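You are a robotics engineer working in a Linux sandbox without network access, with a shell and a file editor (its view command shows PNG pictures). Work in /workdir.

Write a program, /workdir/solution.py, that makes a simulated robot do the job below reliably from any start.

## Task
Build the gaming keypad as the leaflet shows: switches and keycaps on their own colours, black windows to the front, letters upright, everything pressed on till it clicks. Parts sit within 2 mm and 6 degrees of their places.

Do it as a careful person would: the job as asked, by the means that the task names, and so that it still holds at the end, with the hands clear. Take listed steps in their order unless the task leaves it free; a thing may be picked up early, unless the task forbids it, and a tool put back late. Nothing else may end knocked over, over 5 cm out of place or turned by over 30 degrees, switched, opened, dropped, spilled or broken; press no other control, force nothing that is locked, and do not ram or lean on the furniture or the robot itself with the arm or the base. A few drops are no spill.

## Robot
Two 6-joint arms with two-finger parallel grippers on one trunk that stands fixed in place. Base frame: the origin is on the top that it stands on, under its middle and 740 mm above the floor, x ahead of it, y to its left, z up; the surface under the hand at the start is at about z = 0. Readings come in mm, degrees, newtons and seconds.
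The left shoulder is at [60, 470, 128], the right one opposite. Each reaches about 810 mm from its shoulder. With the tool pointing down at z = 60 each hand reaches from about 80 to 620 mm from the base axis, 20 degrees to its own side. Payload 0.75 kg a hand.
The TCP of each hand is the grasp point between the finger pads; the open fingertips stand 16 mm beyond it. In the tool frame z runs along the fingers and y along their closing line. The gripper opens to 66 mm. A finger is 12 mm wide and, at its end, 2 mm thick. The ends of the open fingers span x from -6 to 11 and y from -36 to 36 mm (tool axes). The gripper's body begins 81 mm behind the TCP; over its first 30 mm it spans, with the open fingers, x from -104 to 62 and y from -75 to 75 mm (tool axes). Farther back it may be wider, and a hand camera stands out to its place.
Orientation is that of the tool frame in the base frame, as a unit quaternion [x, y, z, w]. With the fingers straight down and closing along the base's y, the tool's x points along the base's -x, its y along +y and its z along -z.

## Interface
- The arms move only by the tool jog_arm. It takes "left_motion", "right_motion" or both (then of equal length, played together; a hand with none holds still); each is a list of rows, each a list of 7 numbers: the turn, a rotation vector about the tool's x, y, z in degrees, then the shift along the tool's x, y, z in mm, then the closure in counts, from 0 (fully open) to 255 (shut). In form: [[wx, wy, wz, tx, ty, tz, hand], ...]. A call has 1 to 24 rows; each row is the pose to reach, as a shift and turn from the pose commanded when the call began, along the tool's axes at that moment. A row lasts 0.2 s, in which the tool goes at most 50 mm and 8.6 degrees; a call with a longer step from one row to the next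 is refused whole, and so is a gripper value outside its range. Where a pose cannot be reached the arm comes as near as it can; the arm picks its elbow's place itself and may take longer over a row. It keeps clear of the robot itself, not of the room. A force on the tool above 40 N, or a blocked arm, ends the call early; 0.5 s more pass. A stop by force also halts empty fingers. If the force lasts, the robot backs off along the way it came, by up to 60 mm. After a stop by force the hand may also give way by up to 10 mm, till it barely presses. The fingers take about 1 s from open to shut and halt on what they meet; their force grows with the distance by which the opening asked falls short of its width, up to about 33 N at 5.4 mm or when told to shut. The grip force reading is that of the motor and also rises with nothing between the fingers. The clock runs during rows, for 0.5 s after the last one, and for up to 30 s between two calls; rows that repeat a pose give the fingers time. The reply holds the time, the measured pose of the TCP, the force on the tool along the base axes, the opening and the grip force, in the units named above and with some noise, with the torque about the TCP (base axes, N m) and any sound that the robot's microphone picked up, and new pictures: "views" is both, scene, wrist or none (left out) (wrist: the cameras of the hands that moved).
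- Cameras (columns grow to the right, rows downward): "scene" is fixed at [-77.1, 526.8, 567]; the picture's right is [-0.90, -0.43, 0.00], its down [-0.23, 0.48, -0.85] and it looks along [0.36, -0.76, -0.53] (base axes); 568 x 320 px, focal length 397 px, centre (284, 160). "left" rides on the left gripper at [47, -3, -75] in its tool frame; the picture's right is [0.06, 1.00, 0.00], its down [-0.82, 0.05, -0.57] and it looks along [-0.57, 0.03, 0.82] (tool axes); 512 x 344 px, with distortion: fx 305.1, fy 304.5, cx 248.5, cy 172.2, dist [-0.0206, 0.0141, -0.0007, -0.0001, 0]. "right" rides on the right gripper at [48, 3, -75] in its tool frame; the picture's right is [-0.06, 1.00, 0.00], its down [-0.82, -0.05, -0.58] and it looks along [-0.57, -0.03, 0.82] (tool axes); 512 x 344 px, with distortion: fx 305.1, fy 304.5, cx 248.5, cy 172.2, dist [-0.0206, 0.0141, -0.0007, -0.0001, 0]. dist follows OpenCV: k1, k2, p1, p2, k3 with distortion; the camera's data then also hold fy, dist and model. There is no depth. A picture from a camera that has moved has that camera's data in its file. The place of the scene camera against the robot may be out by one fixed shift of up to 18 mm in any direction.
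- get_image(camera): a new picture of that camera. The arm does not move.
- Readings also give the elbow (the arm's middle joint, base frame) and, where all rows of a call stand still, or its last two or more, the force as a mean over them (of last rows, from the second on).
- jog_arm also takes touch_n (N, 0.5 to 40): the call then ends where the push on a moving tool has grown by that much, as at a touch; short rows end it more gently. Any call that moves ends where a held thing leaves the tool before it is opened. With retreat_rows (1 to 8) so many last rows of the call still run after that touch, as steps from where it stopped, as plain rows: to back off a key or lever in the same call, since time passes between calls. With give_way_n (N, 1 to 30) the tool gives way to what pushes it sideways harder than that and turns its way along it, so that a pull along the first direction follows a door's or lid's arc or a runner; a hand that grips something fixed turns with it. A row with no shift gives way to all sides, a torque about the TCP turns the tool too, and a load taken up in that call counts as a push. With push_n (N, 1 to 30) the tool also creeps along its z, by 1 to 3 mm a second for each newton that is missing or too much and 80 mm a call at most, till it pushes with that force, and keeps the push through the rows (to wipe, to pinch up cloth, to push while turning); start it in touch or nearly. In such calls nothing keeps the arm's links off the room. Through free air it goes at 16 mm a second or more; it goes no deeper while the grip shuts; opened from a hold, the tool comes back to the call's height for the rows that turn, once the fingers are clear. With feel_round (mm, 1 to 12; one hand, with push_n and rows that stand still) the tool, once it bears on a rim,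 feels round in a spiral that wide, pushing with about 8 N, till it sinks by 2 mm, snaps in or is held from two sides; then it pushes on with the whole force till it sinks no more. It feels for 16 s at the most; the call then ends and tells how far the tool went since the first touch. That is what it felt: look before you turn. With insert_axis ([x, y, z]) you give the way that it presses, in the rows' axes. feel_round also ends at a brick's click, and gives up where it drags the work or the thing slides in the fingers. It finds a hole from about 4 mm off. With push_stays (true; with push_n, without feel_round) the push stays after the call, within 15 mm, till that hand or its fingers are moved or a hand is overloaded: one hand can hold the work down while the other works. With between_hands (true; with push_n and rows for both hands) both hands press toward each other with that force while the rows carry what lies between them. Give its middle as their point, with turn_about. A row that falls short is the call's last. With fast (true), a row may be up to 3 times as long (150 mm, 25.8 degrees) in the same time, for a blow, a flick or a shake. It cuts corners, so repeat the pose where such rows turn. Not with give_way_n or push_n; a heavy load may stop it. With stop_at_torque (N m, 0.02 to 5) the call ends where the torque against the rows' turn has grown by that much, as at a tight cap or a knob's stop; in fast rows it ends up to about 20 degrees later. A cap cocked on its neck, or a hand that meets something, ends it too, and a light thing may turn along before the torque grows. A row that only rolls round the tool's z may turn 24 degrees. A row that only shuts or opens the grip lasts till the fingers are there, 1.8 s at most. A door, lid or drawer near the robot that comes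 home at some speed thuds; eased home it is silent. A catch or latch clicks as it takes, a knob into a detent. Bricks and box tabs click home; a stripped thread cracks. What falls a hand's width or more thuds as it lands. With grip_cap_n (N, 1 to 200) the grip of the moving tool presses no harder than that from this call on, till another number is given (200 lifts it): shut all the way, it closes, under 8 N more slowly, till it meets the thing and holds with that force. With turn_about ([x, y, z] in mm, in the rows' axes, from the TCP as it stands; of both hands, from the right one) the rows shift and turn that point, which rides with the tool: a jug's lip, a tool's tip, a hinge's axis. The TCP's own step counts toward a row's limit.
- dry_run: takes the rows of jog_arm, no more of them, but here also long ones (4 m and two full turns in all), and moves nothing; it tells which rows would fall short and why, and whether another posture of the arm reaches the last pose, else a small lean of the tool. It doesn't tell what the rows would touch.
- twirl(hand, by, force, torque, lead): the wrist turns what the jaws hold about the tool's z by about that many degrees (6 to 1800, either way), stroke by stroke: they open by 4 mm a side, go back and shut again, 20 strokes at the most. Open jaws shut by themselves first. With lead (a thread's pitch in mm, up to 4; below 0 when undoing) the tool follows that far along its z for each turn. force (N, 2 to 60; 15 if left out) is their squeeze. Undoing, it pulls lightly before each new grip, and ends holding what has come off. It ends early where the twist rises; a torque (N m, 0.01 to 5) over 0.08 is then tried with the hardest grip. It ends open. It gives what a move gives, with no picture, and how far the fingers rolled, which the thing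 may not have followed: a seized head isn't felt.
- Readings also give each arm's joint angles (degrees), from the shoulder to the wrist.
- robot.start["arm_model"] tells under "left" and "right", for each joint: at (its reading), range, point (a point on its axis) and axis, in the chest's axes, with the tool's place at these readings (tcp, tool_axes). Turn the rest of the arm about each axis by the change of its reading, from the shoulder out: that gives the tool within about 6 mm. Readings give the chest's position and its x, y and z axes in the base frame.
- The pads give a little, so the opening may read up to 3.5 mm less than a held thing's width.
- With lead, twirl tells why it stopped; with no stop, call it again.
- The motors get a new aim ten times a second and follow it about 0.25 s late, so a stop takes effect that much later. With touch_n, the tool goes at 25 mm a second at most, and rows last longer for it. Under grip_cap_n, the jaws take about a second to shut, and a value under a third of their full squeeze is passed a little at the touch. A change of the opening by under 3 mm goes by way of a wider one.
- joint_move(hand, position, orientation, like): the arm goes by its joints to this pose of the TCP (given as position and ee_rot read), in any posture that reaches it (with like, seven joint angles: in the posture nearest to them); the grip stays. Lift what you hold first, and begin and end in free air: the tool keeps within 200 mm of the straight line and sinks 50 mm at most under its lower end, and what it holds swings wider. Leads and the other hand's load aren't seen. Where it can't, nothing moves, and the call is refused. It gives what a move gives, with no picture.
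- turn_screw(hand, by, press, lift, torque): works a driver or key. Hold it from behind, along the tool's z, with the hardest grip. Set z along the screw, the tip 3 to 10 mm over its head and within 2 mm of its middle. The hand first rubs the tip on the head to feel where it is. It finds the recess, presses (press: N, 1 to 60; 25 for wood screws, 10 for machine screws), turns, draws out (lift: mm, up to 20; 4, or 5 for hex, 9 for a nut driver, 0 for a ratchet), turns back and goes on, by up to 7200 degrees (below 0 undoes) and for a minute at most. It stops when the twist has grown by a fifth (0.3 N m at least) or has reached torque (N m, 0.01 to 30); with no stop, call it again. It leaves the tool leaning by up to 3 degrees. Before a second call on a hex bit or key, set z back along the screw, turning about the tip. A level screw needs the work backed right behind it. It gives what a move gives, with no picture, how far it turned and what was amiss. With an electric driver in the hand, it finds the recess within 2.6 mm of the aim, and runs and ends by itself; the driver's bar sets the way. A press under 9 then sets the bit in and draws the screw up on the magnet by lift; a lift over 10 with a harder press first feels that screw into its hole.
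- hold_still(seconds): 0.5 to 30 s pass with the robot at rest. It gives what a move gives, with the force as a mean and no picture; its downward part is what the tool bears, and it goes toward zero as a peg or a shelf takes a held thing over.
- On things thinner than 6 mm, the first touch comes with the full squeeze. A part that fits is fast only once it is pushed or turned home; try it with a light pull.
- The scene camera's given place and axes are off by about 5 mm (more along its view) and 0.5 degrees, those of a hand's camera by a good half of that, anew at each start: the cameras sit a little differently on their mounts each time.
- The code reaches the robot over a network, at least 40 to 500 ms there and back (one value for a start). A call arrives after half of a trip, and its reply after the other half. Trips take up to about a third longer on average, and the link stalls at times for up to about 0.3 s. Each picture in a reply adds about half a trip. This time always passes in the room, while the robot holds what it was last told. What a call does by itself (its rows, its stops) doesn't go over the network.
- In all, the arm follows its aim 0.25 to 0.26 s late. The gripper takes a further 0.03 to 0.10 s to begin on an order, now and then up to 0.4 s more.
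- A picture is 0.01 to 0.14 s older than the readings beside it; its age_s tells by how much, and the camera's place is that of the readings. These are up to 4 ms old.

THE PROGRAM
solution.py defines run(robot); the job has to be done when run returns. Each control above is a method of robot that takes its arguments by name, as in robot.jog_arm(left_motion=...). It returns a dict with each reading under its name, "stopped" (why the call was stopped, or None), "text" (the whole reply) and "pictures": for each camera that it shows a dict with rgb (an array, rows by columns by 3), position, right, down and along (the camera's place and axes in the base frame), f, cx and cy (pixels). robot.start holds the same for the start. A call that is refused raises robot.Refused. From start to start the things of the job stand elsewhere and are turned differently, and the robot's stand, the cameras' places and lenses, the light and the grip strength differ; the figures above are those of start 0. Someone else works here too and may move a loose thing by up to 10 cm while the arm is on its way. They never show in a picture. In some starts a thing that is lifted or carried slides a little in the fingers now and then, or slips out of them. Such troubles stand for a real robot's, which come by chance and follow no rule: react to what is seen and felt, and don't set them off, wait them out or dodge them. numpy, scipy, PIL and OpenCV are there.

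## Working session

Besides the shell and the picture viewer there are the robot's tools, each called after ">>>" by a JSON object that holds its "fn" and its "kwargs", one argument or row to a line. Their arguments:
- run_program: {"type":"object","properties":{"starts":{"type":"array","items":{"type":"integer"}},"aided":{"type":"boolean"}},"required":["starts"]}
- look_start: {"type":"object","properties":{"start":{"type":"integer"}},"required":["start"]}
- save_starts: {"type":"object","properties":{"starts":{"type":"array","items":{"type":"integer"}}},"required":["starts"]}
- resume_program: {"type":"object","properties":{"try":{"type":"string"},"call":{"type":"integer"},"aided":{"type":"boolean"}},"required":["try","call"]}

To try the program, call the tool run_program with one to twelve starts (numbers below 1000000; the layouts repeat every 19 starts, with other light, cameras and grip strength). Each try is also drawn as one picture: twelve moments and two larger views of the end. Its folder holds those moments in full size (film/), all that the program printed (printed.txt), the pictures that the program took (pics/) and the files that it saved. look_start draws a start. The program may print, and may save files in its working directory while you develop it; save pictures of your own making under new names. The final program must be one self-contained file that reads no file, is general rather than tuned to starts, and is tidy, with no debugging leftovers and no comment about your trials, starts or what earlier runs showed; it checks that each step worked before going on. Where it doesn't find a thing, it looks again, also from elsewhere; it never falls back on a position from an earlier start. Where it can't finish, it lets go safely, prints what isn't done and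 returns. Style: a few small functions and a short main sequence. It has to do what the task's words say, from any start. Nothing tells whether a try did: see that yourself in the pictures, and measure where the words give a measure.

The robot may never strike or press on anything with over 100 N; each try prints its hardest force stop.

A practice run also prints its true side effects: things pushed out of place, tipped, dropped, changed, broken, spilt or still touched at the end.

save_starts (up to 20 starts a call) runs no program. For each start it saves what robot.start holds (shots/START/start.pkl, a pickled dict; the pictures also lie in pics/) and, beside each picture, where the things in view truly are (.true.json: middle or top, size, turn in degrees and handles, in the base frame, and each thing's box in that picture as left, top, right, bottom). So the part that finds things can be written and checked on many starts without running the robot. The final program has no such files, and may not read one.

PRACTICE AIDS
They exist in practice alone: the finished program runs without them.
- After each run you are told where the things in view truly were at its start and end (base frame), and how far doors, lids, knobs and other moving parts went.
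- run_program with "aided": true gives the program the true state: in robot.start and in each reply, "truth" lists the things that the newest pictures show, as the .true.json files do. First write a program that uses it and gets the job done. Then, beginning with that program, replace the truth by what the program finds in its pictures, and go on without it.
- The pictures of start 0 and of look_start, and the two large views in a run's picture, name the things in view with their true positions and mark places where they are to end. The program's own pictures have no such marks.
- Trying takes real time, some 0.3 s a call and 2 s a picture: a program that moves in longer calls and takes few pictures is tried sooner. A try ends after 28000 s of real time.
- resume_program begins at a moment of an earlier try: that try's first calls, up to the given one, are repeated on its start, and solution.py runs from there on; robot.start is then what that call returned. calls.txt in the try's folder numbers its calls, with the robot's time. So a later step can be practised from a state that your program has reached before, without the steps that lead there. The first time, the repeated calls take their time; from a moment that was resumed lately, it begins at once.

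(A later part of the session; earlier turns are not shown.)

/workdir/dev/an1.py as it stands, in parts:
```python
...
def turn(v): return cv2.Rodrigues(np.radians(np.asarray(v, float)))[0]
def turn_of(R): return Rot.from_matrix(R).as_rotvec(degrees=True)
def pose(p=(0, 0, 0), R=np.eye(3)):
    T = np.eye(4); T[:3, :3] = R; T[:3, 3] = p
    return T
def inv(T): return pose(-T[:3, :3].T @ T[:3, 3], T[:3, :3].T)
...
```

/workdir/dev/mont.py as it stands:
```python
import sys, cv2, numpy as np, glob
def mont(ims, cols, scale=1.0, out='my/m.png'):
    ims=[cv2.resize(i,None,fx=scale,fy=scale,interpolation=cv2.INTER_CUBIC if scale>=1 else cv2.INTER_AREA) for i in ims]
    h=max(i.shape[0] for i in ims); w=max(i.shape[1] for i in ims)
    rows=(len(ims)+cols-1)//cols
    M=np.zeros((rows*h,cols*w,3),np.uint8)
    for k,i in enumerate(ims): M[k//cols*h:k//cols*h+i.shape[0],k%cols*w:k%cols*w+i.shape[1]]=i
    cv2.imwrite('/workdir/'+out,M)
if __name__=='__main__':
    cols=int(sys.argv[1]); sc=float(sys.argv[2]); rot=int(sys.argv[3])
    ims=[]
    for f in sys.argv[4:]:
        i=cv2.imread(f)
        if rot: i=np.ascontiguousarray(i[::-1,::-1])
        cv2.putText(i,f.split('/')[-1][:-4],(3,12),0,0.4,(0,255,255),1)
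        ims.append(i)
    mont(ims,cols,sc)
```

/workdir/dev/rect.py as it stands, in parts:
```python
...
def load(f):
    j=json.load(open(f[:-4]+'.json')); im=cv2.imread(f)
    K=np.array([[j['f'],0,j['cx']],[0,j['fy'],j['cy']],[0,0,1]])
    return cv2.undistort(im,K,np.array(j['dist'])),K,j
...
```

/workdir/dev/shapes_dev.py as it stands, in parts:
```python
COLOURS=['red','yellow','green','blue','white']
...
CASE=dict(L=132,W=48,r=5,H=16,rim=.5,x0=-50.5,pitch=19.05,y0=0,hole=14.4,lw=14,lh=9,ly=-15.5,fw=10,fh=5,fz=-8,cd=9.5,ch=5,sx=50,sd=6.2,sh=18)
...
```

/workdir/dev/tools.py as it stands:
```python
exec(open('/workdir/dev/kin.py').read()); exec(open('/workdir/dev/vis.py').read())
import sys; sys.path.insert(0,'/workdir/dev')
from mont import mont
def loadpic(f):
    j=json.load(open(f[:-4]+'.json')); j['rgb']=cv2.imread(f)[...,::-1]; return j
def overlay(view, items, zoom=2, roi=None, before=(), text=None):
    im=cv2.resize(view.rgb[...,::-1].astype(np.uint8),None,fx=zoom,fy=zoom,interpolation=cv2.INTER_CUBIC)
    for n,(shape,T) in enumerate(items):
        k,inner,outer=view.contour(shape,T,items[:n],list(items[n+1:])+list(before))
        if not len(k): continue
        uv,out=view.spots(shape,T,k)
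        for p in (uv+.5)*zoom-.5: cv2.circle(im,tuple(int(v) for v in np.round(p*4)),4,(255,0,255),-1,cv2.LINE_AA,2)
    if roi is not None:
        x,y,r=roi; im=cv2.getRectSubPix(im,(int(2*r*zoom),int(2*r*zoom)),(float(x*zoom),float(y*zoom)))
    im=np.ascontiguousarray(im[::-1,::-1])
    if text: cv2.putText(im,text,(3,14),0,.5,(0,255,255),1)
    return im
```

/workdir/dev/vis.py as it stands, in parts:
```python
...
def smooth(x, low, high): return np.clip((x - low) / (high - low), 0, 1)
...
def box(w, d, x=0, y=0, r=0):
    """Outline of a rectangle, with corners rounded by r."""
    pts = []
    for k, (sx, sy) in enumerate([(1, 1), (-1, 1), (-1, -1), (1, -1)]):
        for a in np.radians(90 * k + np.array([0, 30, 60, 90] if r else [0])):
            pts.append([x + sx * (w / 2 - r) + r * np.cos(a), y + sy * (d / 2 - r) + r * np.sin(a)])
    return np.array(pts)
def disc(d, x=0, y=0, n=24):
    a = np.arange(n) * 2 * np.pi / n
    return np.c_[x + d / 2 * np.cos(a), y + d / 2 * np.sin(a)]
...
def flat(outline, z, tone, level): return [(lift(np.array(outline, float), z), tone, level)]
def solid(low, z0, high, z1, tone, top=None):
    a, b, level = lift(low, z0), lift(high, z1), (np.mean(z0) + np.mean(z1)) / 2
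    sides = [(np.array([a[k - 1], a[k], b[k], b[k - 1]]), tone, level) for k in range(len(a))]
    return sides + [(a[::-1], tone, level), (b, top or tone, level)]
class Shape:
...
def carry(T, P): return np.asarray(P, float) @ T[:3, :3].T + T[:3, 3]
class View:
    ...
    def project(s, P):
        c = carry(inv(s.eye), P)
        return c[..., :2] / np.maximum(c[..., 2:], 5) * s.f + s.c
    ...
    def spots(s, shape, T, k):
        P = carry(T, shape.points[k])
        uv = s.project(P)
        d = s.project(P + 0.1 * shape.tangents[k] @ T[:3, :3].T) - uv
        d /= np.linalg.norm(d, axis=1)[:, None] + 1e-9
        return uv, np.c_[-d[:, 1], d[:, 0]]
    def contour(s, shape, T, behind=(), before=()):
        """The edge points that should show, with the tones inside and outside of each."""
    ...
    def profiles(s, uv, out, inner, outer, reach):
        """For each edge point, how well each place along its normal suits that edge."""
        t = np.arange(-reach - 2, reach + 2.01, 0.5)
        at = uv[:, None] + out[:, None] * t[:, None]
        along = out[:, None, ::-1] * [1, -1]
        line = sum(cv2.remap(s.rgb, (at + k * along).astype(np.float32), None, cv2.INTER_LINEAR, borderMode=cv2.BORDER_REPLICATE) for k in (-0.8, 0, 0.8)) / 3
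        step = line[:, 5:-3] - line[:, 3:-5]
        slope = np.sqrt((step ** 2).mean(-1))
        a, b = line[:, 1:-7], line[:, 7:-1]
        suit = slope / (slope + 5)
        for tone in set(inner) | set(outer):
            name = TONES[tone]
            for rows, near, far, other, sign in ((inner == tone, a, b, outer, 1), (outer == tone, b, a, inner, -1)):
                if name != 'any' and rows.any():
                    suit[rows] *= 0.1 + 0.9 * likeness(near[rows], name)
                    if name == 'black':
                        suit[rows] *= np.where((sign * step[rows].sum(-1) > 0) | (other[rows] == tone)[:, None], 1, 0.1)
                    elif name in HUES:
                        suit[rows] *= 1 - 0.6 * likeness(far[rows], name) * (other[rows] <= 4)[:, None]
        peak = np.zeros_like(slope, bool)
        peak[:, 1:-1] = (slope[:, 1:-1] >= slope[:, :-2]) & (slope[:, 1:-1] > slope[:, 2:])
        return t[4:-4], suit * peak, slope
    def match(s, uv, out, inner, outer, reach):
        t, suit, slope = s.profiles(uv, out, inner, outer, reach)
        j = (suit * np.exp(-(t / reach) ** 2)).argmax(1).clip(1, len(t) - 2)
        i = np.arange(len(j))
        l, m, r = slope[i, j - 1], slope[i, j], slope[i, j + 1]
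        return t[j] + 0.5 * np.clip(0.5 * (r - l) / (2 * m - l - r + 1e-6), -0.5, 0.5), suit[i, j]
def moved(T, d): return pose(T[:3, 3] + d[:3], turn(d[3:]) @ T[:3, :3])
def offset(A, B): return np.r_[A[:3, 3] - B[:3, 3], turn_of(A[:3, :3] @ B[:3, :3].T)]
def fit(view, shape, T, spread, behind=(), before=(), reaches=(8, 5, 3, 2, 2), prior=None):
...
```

View /workdir/my/m.png

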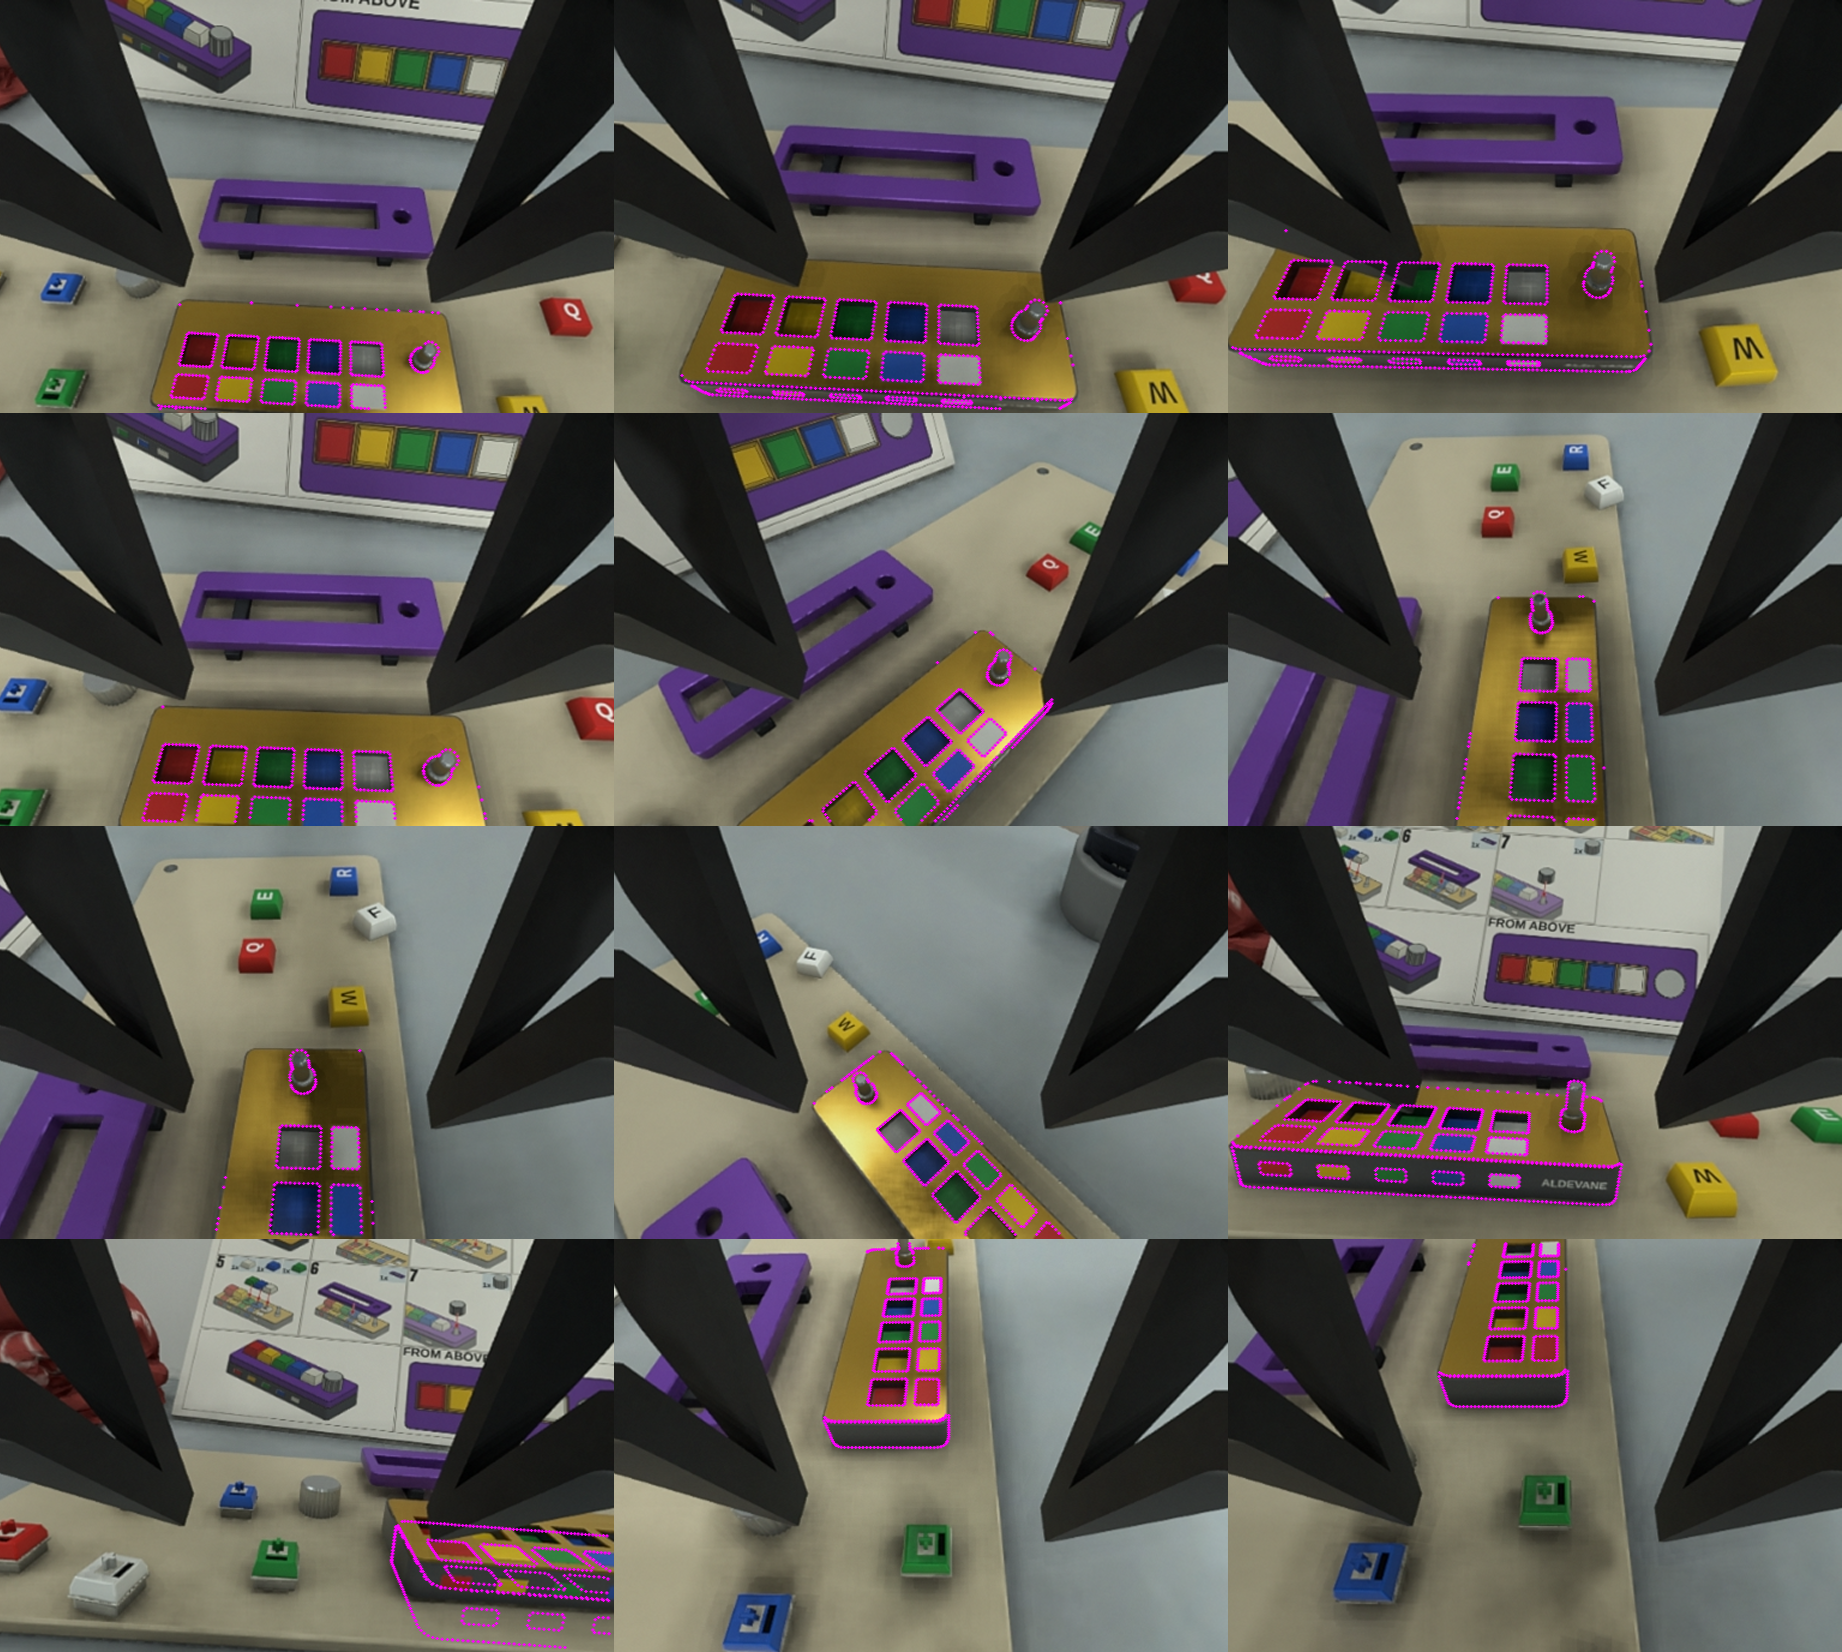

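```bash
cd /workdir; cat >> dev/shapes_dev.py <<'EOF'
def case_faces(p):
    o=box(p['L'],p['W'],r=p['r']); H=p['H']
    f=solid(o,-H,o,0,'dark','gold')
    for i,c in enumerate(COLOURS):
        x=p['x0']+i*p['pitch']
        f+=flat(box(p['hole'],p['hole'],x,p['y0']),0,'any',-H/2)+flat(box(p['lw'],p['lh'],x,p['ly']),0,c,-H/2)
        o2=box(p['fw'],p['fh'],x,p['fz']); f+=[(np.c_[o2[:,0],np.full(4,-p['Wf']/2),o2[:,1]],c,-H/2)]
    f+=solid(disc(p['cd'],p['sx'],0,12),0,disc(p['cd'],p['sx'],0,12),p['ch'],'grey')+solid(disc(p['sd'],p['sx'],0,12),p['ch'],disc(p['sd'],p['sx'],0,12),p['sh'],'grey')
    return f
CASE.update(L=131.2,W=47.2,Wf=48)
def finger_faces(p,w):
    f=[]
    for s in (1,-1):
        def o(xa,xb,t): return box(xa-xb,t,(xa+xb)/2,s*(w/2+p['e']+t/2))
        f+=solid(o(p['xa1'],p['xb1'],p['t1']),-20,o(p['xa'],p['xb'],p['t0']),16,'black')
    return f
FINGER=dict(e=0,xa=6,xb=-6,t0=2,xa1=12,xb1=-6,t1=14)
def bundle(obs, params, free, rounds=(4,3,2,2,2), spacing=1.0, sig=1.0):
    """obs: dicts with view, T, make(params)->faces, spread, key (shared pose), before"""
    keys=sorted({o['key'] for o in obs}); Ts={o['key']:o['T'] for o in obs}; T0=dict(Ts); sp={o['key']:o['spread'] for o in obs}
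    p0=dict(params); n=len(free)+6*len(keys)
    for reach in rounds:
        H=np.zeros((n,n)); b=np.zeros(n); rs=[]
        for o in obs:
            v=o['view']; T=Ts[o['key']]; sh=Shape(o['make'](params),spacing)
            k,inner,outer=v.contour(sh,T,o.get('behind',()),o.get('before',()))
            if 'keep' in o: m=o['keep'](sh.points[k]); k,inner,outer=k[m],inner[m],outer[m]
            if len(k)<5: continue
            uv,out=v.spots(sh,T,k); miss,suit=v.match(uv,out,inner,outer,reach)
            J=np.zeros((len(k),n))
            for j,name in enumerate(free):
                s2=Shape(o['make']({**params,name:params[name]+.01}),spacing,sh.counts)
                J[:,j]=((v.project(carry(T,s2.points[k]))-uv)*out).sum(1)/.01
            c=len(free)+6*keys.index(o['key'])
            for j in range(6): J[:,c+j]=((v.project(carry(moved(T,np.eye(6)[j]*.01),sh.points[k]))-uv)*out).sum(1)/.01
            w=suit/(1+(miss/(.3*reach))**2)/.4
            H+=J.T@(J*w[:,None]); b+=J.T@(w*miss); rs.append(np.sqrt((w*miss**2).sum()/w.sum()))
        for j,name in enumerate(free): H[j,j]+=1/sig**2; b[j]+=(p0[name]-params[name])/sig**2
        for i,key in enumerate(keys):
            c=len(free)+6*i; S=1/np.array(sp[key],float)**2
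            H[c:c+6,c:c+6]+=np.diag(S); b[c:c+6]+=S*offset(T0[key],Ts[key])
        d=np.linalg.solve(H,b)
        for j,name in enumerate(free): params[name]+=d[j]
        for i,key in enumerate(keys): Ts[key]=moved(Ts[key],d[len(free)+6*i:][:6])
    sd=np.sqrt(np.diag(np.linalg.inv(H)))
    print('rms',np.round(np.mean(rs),3),' '.join(f'{nm}={params[nm]:.2f}({sd[j]:.2f})' for j,nm in enumerate(free)))
    for o in obs: o['T']=Ts[o['key']]
    return Ts
def search(view,shape,T,before=(),R=45):
    k,inner,outer=view.contour(shape,T,(),before)
    if len(k)<20: return T
    uv,out=view.spots(shape,T,k)
    t,suit,_=view.profiles(uv,out,inner,outer,R)
    suit=cv2.dilate(suit.astype(np.float32),np.ones((1,7)))
    g=np.mgrid[-R:R+1:2,-R:R+1:2].reshape(2,-1).T; g=g[np.linalg.norm(g,axis=1)<R]
    sc=suit[np.arange(len(k)),np.round((g@out.T+R)*2).astype(int)].mean(1)
    d=g[sc.argmax()]; z=carry(inv(view.eye),T[:3,3])[2]
    return moved(T,np.r_[view.eye[:3,:2]@(d/view.f*z),0,0,0])
def toolpose(r,side): return pose(r[side+'_position'],Rot.from_quat(r[side+'_ee_rot']).as_matrix())
EOF
cat > /tmp/a.py <<'EOF'
exec(open('dev/tools.py').read()); exec(open('dev/shapes_dev.py').read())
res=pickle.load(open('my/casefit.pkl','rb'))
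obs=[dict(view=View(loadpic('runs/'+f+'.png')),T=T,key=f,spread=[20]*6,make=case_faces) for f,(e,T) in res.items() if '012' not in f]
bundle(obs,CASE,'L W H x0 y0 hole lw lh ly fw fh fz Wf cd ch sx sd sh'.split(),spacing=1.5)
obs=[]; eyes={'left':[],'right':[]}
for i in range(19):
    d=pickle.load(open(f'shots/{i}/start.pkl','rb'))
    for side in eyes:
        v=View(d['pictures'][side]); v.eye=inv(toolpose(d,side))@v.eye; eyes[side].append(v.eye)
        if i<4: print(i,side,v.eye[:3,3],turn_of(v.eye[:3,:3]),v.f,v.c,d['pictures'][side]['dist'])
        obs.append(dict(view=v,T=np.eye(4),key=(i,side),spread=[4,4,4,.3,.3,.3],make=lambda p,w=d[side+'_width']:finger_faces(p,w),keep=lambda P:P[:,2]>-15,w=d[side+'_width']))
for o in obs: o['T']=search(o['view'],Shape(o['make'](FINGER),1),o['T'],R=24)
L=pickle.load(open('runs/007_start3/log.pkl','rb'))['log']
for n,e in enumerate(L[2:]):
    for side,p in e['pics'].items():
        if side!='scene' and e['r'][side+'_width']<60 :
            v=View(p); v.eye=eyes[side][3]; w=e['r'][side+'_width']
            T=[o['T'] for o in obs if o['key']==(3,side)][0]
            obs.append(dict(view=v,T=T,key=(3,side) if w>30 else (100+n,side),spread=[4,4,4,.3,.3,.3],make=lambda p,w=w:finger_faces(p,w),keep=lambda P:P[:,2]>-15,w=w))
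mont([overlay(o['view'],[(Shape(o['make'](FINGER),1),o['T'])],1) for o in obs[:3]+obs[38:]],4)
EOF
python3 /tmp/a.py
```

```text
rms 0.272 L=131.08(0.07) W=46.46(0.04) H=16.18(0.08) x0=-50.18(0.04) y0=-0.12(0.02) hole=14.43(0.02) lw=14.01(0.03) lh=9.04(0.03) ly=-15.64(0.02) fw=10.15(0.09) fh=5.22(0.08) fz=-7.60(0.07) Wf=48.10(0.08) cd=9.12(0.09) ch=5.84(0.19) sx=49.92(0.06) sd=5.99(0.10) sh=17.14(0.15)
0 left [ 47.98  -2.68 -74.9 ] [-28.02 -26.43  83.63] [305.1 304.5] [248.5 172.2] [-0.02  0.01 -0.   -0.    0.  ]
0 right [ 47.81   3.15 -75.36] [-26.89 -28.56  90.15] [305.1 304.5] [248.5 172.2] [-0.02  0.01 -0.   -0.    0.  ]
1 left [ 47.08  -3.03 -74.72] [-28.1  -26.41  83.59] [305.1 304.5] [248.5 172.2] [-0.02  0.01 -0.   -0.    0.  ]
1 right [ 47.73   2.51 -75.59] [-26.9  -28.42  90.24] [305.1 304.5] [248.5 172.2] [-0.02  0.01 -0.   -0.    0.  ]
2 left [ 47.55  -2.58 -74.99] [-28.1  -26.48  83.69] [305.1 304.5] [248.5 172.2] [-0.02  0.01 -0.   -0.    0.  ]
2 right [ 47.27   2.85 -75.47] [-26.82 -28.48  90.25] [305.1 304.5] [248.5 172.2] [-0.02  0.01 -0.   -0.    0.  ]
3 left [ 47.25  -2.49 -75.19] [-28.03 -26.54  83.66] [305.1 304.5] [248.5 172.2] [-0.02  0.01 -0.   -0.    0.  ]
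3 right [ 47.58   2.56 -75.28] [-26.82 -28.62  90.2 ] [305.1 304.5] [248.5 172.2] [-0.02  0.01 -0.   -0.    0.  ]
```

View /workdir/my/m.png

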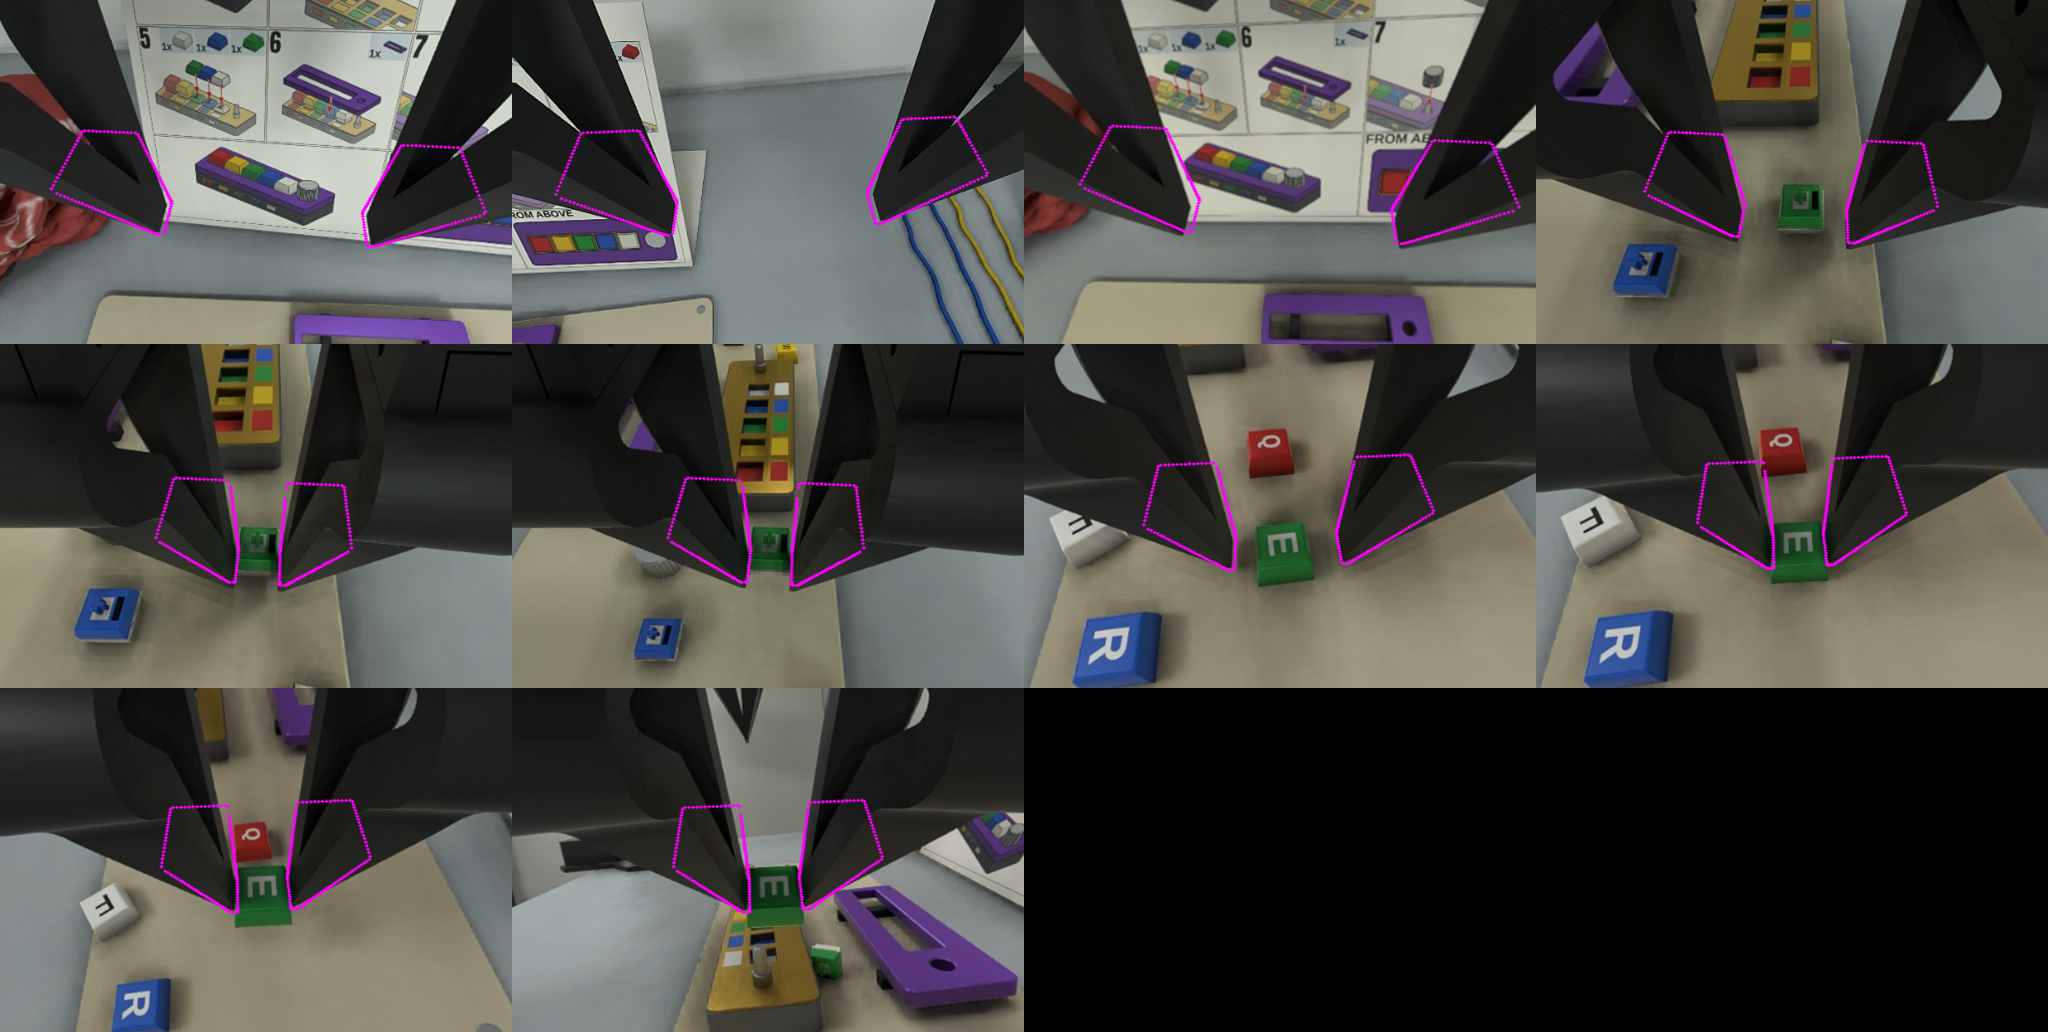

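```bash
cd /workdir; cat >> dev/shapes_dev.py <<'EOF'
CASE.update(L=131.1,W=46.7,H=16.1,x0=-50.2,y0=0,hole=14.4,ly=-15.55,fw=10.1,fh=5.2,fz=-7.6,cd=9.1,ch=5.8,sx=50,sd=6,sh=17.2)
def finger_faces(p,w):
    f=[]
    for s in (1,-1):
        def o(xa,xb,t,e): return box(xa-xb,t,(xa+xb)/2,s*(w/2+e+t/2))
        f+=solid(o(p['xa1'],p['xb1'],p['t1'],p['e1']),-20,o(p['xa'],p['xb'],p['t0'],p['e']),p['zt'],'black')
    return f
FINGER=dict(e=0.5,e1=1,xa=6,xb=-5,t0=1,xa1=12,xb1=-6,t1=14,zt=16)
EOF
python3 - <<'EOF'
s=open('/tmp/a.py').read()
s=s.replace("bundle(obs,CASE","#").replace("if i<4","if 0")
s=s[:s.index('mont(')]+"""
print(np.mean([e[:3,3] for e in eyes['left']],0),np.mean([e[:3,3] for e in eyes['right']],0),np.mean([turn_of(e[:3,:3]) for e in eyes['left']],0),np.mean([turn_of(e[:3,:3]) for e in eyes['right']],0))
for o in obs: o['spread']=[2,2,2,.3,.3,.3]; o['keep']=lambda P:P[:,2]>-17
Ts=bundle(obs,FINGER,'e e1 xa xb t0 xa1 xb1 t1 zt'.split(),rounds=(8,6,5,4,3,2,2,2,2),sig=3)
for o in obs: o['T0']=o['T']
for side in eyes:
    a=np.array([offset(Ts[i,side],np.eye(4)) for i in range(19)]); print(a.mean(0),a.std(0),a[3])
for o in obs[38:]: print(o['key'],o['w'],offset(o['T'],np.eye(4)))
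mont([overlay(o['view'],[(Shape(o['make'](FINGER),1),o['T'])],2,(256,150,140)) for o in obs[:2]+obs[38:42:2]+obs[41:43]],3)
"""
open('/tmp/a.py','w').write(s)
EOF
python3 /tmp/a.py
```

```text
[ 47.51  -2.87 -74.9 ] [ 47.61   2.77 -75.43] [-28.11 -26.44  83.62] [-26.89 -28.51  90.21]
rms 0.261 e=-0.44(0.05) e1=2.90(0.07) xa=6.95(0.31) xb=-1.36(0.31) t0=0.18(0.46) xa1=16.97(0.31) xb1=-13.50(0.35) t1=0.77(0.17) zt=13.69(0.35)
[ 1.84 -0.5   0.97  0.12  0.02 -0.11] [1.51 1.76 2.04 0.11 0.15 0.52] [2.52 1.92 3.42 0.17 0.24 0.24]
[ 1.69  0.68  0.7  -0.02  0.01 -0.2 ] [1.93 1.79 1.81 0.11 0.21 0.54] [-2.36 -0.17  2.53 -0.09 -0.42 -0.44]
(3, 'left') 35.3 [2.52 1.92 3.42 0.17 0.24 0.24]
(114, 'left') 14.3 [ 4.05  1.77  0.38  0.05  0.09 -0.02]
(115, 'left') 14.3 [ 4.2   1.74 -0.07  0.    0.17 -0.04]
(3, 'right') 34.8 [-2.36 -0.17  2.53 -0.09 -0.42 -0.44]
(121, 'right') 17.3 [-2.56 -0.11  5.78 -0.05 -0.14  0.09]
(122, 'right') 17.3 [-2.45 -0.11  5.22 -0.04 -0.21  0.05]
(126, 'right') 17.3 [-2.53 -0.14  5.34 -0.03 -0.26 -0.04]
```

View /workdir/my/m.png

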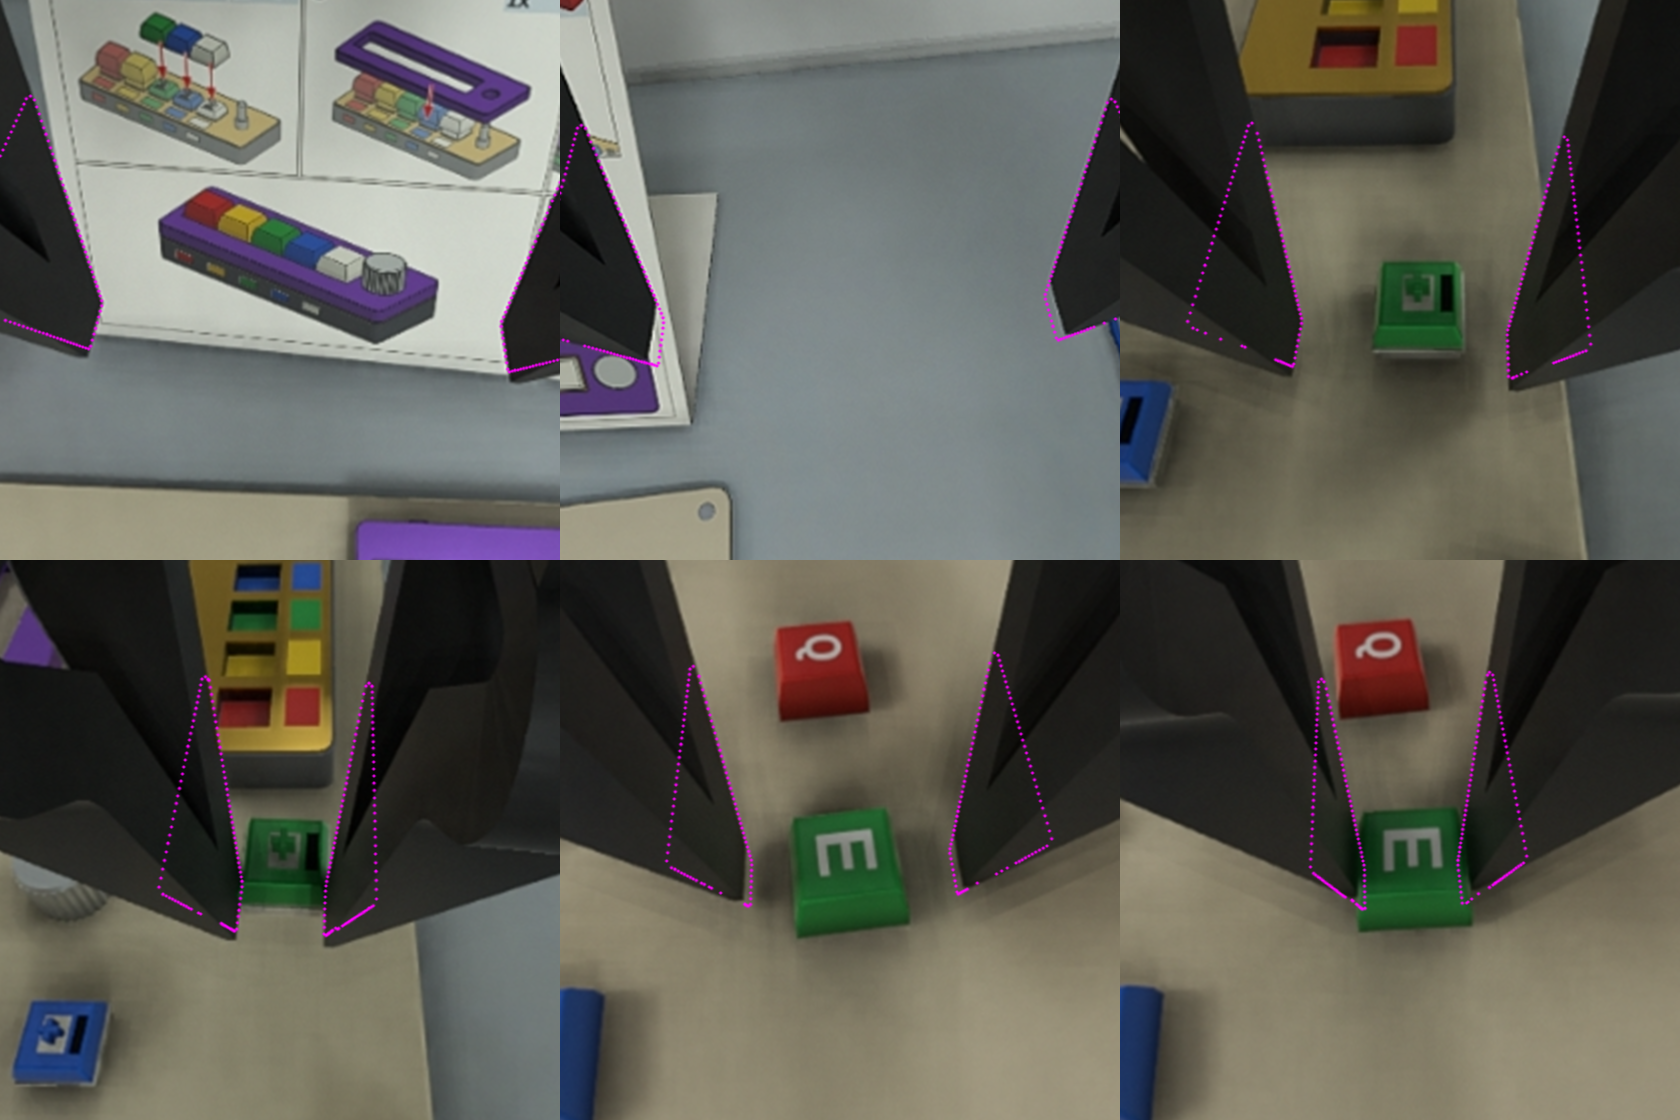

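```bash
cd /workdir; cat > /tmp/b.py <<'EOF'
exec(open('dev/tools.py').read()); exec(open('dev/shapes_dev.py').read())
from scipy.optimize import least_squares
EYE={'left':pose([47.5,-2.85,-75.1],turn([-28.11,-26.44,83.62])),'right':pose([47.5,2.85,-75.2],turn([-26.89,-28.51,90.21]))}
def lines(v,side,w):
    g=v.rgb.mean(-1); out=[]
    big=cv2.resize(g,None,fx=4,fy=4,interpolation=cv2.INTER_CUBIC)
    m=(big<62).astype(np.uint8); m=cv2.morphologyEx(m,cv2.MORPH_OPEN,np.ones((9,9)))
    C=(np.vstack([c[:,0] for c in cv2.findContours(m,cv2.RETR_LIST,cv2.CHAIN_APPROX_NONE)[0]])+.5)/4-.5
    for s in (1,-1):
        a=v.project([6,s*w/2,16]); near=C[np.linalg.norm(C-a,axis=1)<22]
        A=near[np.argmin(near[:,1]+s*.5*near[:,0])]
        D=C-A; r=np.linalg.norm(D,axis=1)
        ang=np.degrees(np.arctan2(D[:,1],s*D[:,0]))
        segs=[C[(r>4)&(r<60)&(ang>0)&(ang<45)],C[(r>4)&(r<21)&(ang>70)&(ang<125)],C[(r>32)&(r<90)&(ang>66)&(ang<110)]]
        L=[]
        for S,flip in zip(segs,(1,-1,-1)):
            vx,vy,x,y=cv2.fitLine(S.astype(np.float32),cv2.DIST_HUBER,0,.01,.01).ravel()
            d=np.array([vx,vy]); p=np.array([x,y]); n=np.array([vy,-vx])
            t=(S-p)@d; uv=p+np.linspace(np.percentile(t,5),np.percentile(t,95),12)[:,None]*d
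            if (g[tuple(np.round(p+3*n).astype(int))[::-1]]<g[tuple(np.round(p-3*n).astype(int))[::-1]]): n=-n
            sh,su=v.match(uv,np.tile(n,(12,1)),np.full(12,1),np.full(12,0),2)
            vx,vy,x,y=cv2.fitLine((uv+sh[:,None]*n).astype(np.float32),cv2.DIST_HUBER,0,.01,.01).ravel()
            L.append(np.array([vy,-vx,-(vy*x-vx*y)]))
        X=lambda a,b:(lambda c:c[:2]/c[2])(np.cross(a,b))
        out.append((X(L[0],L[1]),X(L[1],L[2]),L))
    return out
D=[]
for run in ('003_start3','007_start3'):
  import glob
  for f in sorted(glob.glob(f'runs/{run}/pics/*t.png')):
    side='left' if 'left' in f else 'right'; n=int(f.split('/')[-1][:3])
    w={17:35.3,26:34.8,18:14.3,19:14.3,27:17.3,28:17.3,33:17.3,34:.3}.get(n,66 if side=='left' else 65.9) if '007_s' in run else 66
    if n==34: continue
    v=View(loadpic(f),EYE[side])
    try: o=lines(v,side,w)
    except Exception as e: continue
    if w<60 or len([d for d in D if d[0]==side])<5: print(f[5:8],n,side,w,*[p for f_ in o for p in f_[:2]])
    D.append((side,w,v,o))
for side in EYE:
    for s in range(2):
        for c in range(2):
            P=[]
            for wsel in (66,35):
                d=[x for x in D if x[0]==side and abs(x[1]-wsel)<1]; P.append((np.median([x[3][s][c] for x in d],0),d[0][1],d[0][2]))
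            sg=(1,-1)[s]
            r=least_squares(lambda X:np.concatenate([v.project([X[0],sg*(w/2+X[1]),X[2]])-uv for uv,w,v in P]),[0,0,16])
            print(side,sg,'AB'[c],r.x,r.fun)
pickle.dump([(a,b,o) for a,b,v,o in D],open('my/fl.pkl','wb'))
EOF
python3 /tmp/b.py
```

```text
003 0 left 66 [358.27 103.57] [352.86 117.78] [152.28  89.86] [155.67 120.51]
003 0 right 66 [354.29 114.97] [347.93 152.78] [146.35 127.38] [153.86 155.39]
003 2 left 66 [357.3 104.2] [349.39 131.72] [152.14  89.91] [155.6  120.58]
003 3 left 66 [357.58 103.55] [349.44 131.62] [152.18  90.2 ] [155.64 120.67]
003 4 left 66 [356.94 103.15] [349.61 131.95] [152.1   89.99] [155.62 120.38]
003 6 left 66 [357.63 103.15] [346.38 142.09] [152.1   89.86] [158.07 139.1 ]
003 17 right 66 [354.04 114.91] [349.64 144.44] [146.28 127.4 ] [153.91 155.18]
003 18 right 66 [354.06 114.92] [349.64 144.51] [146.26 127.45] [153.97 155.2 ]
007 0 right 65.9 [354.29 114.97] [347.93 152.78] [146.35 127.38] [153.86 155.39]
007 17 left 35.3 [309.9   99.97] [304.83 129.49] [200.87  92.95] [202.88 120.47]
007 18 left 14.3 [-90.89  -6.87] [183.48  88.29] [198.48 107.17] [273.23 121.05]
007 19 left 14.3 [279.39  98.47] [ 528.23 -884.04] [233.61  94.59] [233.72 170.93]
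007 21 right 65.9 [330.36 118.69] [262.   195.39] [146.34 127.39] [153.9  155.35]
007 26 right 34.8 [277.99 120.94] [283.11 154.53] [194.01 124.25] [199.25 152.69]
left 1 A [11.73  1.21 17.31] [ 0.02 -0.3  -0.02  0.29]
left 1 B [ 1.08  1.49 18.04] [-0.01  0.19  0.01 -0.19]
left -1 A [11.52 -1.82 18.83] [-0.01  0.09  0.01 -0.09]
left -1 B [ 2.43 -2.46 16.69] [ 0.08 -1.45 -0.08  1.45]
right 1 A [ 19.74 -10.09 -17.35] [ 0.05  0.9  -0.05 -0.9 ]
right 1 B [  9.76  -8.65 -13.51] [ 0.17  3.23 -0.17 -3.26]
right -1 A [ 4.65 -0.12 14.19] [-0.01 -0.26  0.01  0.26]
right -1 B [-5.59 -0.35 13.41] [-0.   -0.09  0.    0.09]
```

```bash
cd /workdir; python3 - <<'EOF'
s=open('dev/vis.py').read()
s=s.replace("""suit[rows] *= np.where((sign * step[rows].sum(-1) > 0) | (other[rows] == tone)[:, None], 1, 0.1)""","""suit[rows] *= 0.05 + 0.95 * smooth((far[rows].max(-1) + 5) / (near[rows].max(-1) + 5), 1.15, 1.8)""")
open('dev/vis.py','w').write(s)
EOF
cat >> dev/shapes_dev.py <<'EOF'
EYE={'left':pose([47.5,-2.85,-75.1],turn([-28.11,-26.44,83.62])),'right':pose([47.5,2.85,-75.2],turn([-26.89,-28.51,90.21]))}
def finger_faces(p,w):
    f=[]
    for s in (1,-1):
        c=np.array([[p['xa'],p['e'],p['za']],[p['xb'],p['eb'],p['zb']],[p['xb1'],p['eb1'],-20],[p['xa1'],p['ea1'],-20]])
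        c[:,1]=s*(c[:,1]+w/2); f.append((c[::-s],'black',0))
    return f
FINGER=dict(e=-.3,eb=-.3,xa=7,xb=-3,za=16,zb=16,xb1=-14,eb1=2.5,xa1=19,ea1=10)
EOF
cat > /tmp/a.py <<'EOF'
exec(open('dev/tools.py').read()); exec(open('dev/shapes_dev.py').read())
import glob
obs=[]
def ob(v,T,key,w): return dict(view=v,T=T,key=key,spread=[2,2,2,.2,.2,.2],make=lambda p:finger_faces(p,w),keep=lambda P:P[:,2]>-19.5,w=w)
for n,w in {15:66,16:66,3:66,17:35.3,24:65.9,25:65.9,26:34.8}.items():
    side='left' if n<20 else 'right'
    obs.append(ob(View(loadpic(f'runs/007_start3/pics/{n:03d}_{side}.png'),EYE[side]),pose([4.6,1.5,1.7] if n<20 else [-2.4,.1,-2]),(3,side),w))
free=list(FINGER)
for o in obs: o['spread']=[.5,.5,.5,.2,.2,.2]
Ts=bundle(obs,FINGER,free,rounds=(12,10,8,6,5,4,3,2,2),sig=5)
for i in range(19):
    d=pickle.load(open(f'shots/{i}/start.pkl','rb'))
    for side in EYE:
        o=ob(View(d['pictures'][side],EYE[side]),np.eye(4),(i,side),d[side+'_width'])
        sh=Shape(o['make'](FINGER),1); best=[]
        for z in (-3,0,3):
            T=search(o['view'],sh,pose([-.57*z,0,.82*z]),R=24); best.append(fit(o['view'],sh,T,[4,4,4,.2,.2,.2],reaches=(6,4,3,2,2)))
        o['T'],s,_=max(best,key=lambda b:b[1]); obs.append(o)
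for o in obs: o['spread']=[2,2,2,.2,.2,.2]; o['T']=pose(o['T'][:3,3])
Ts=bundle(obs,FINGER,free,rounds=(4,3,2,2,2,2),sig=3)
for side in EYE:
    a=np.array([offset(Ts[i,side],np.eye(4)) for i in range(19)]); print(a.mean(0),a.std(0),a[3])
mont([overlay(o['view'],[(Shape(o['make'](FINGER),1),o['T'])],1.5,(256,150,150)) for o in obs[2:8]+obs[8:10]],4)
EOF
python3 /tmp/a.py
```

```text
rms nan e=-0.30(5.00) eb=-0.30(5.00) xa=7.00(5.00) xb=-3.00(5.00) za=16.00(5.00) zb=16.00(5.00) xb1=-14.00(5.00) eb1=2.50(5.00) xa1=19.00(5.00) ea1=10.00(5.00)
rms nan e=-0.30(3.00) eb=-0.30(3.00) xa=7.00(3.00) xb=-3.00(3.00) za=16.00(3.00) zb=16.00(3.00) xb1=-14.00(3.00) eb1=2.50(3.00) xa1=19.00(3.00) ea1=10.00(3.00)
[ 1.71  0.   -2.46  0.    0.    0.  ] [0. 0. 0. 0. 0. 0.] [ 1.71  0.   -2.46  0.    0.    0.  ]
[ 1.71  0.   -2.46  0.    0.    0.  ] [0. 0. 0. 0. 0. 0.] [ 1.71  0.   -2.46  0.    0.    0.  ]
numpy/_core/fromnumeric.py:3860: RuntimeWarning: Mean of empty slice.
  return _methods._mean(a, axis=axis, dtype=dtype,
numpy/_core/_methods.py:144: RuntimeWarning: invalid value encountered in scalar divide
  ret = ret.dtype.type(ret / rcount)
```

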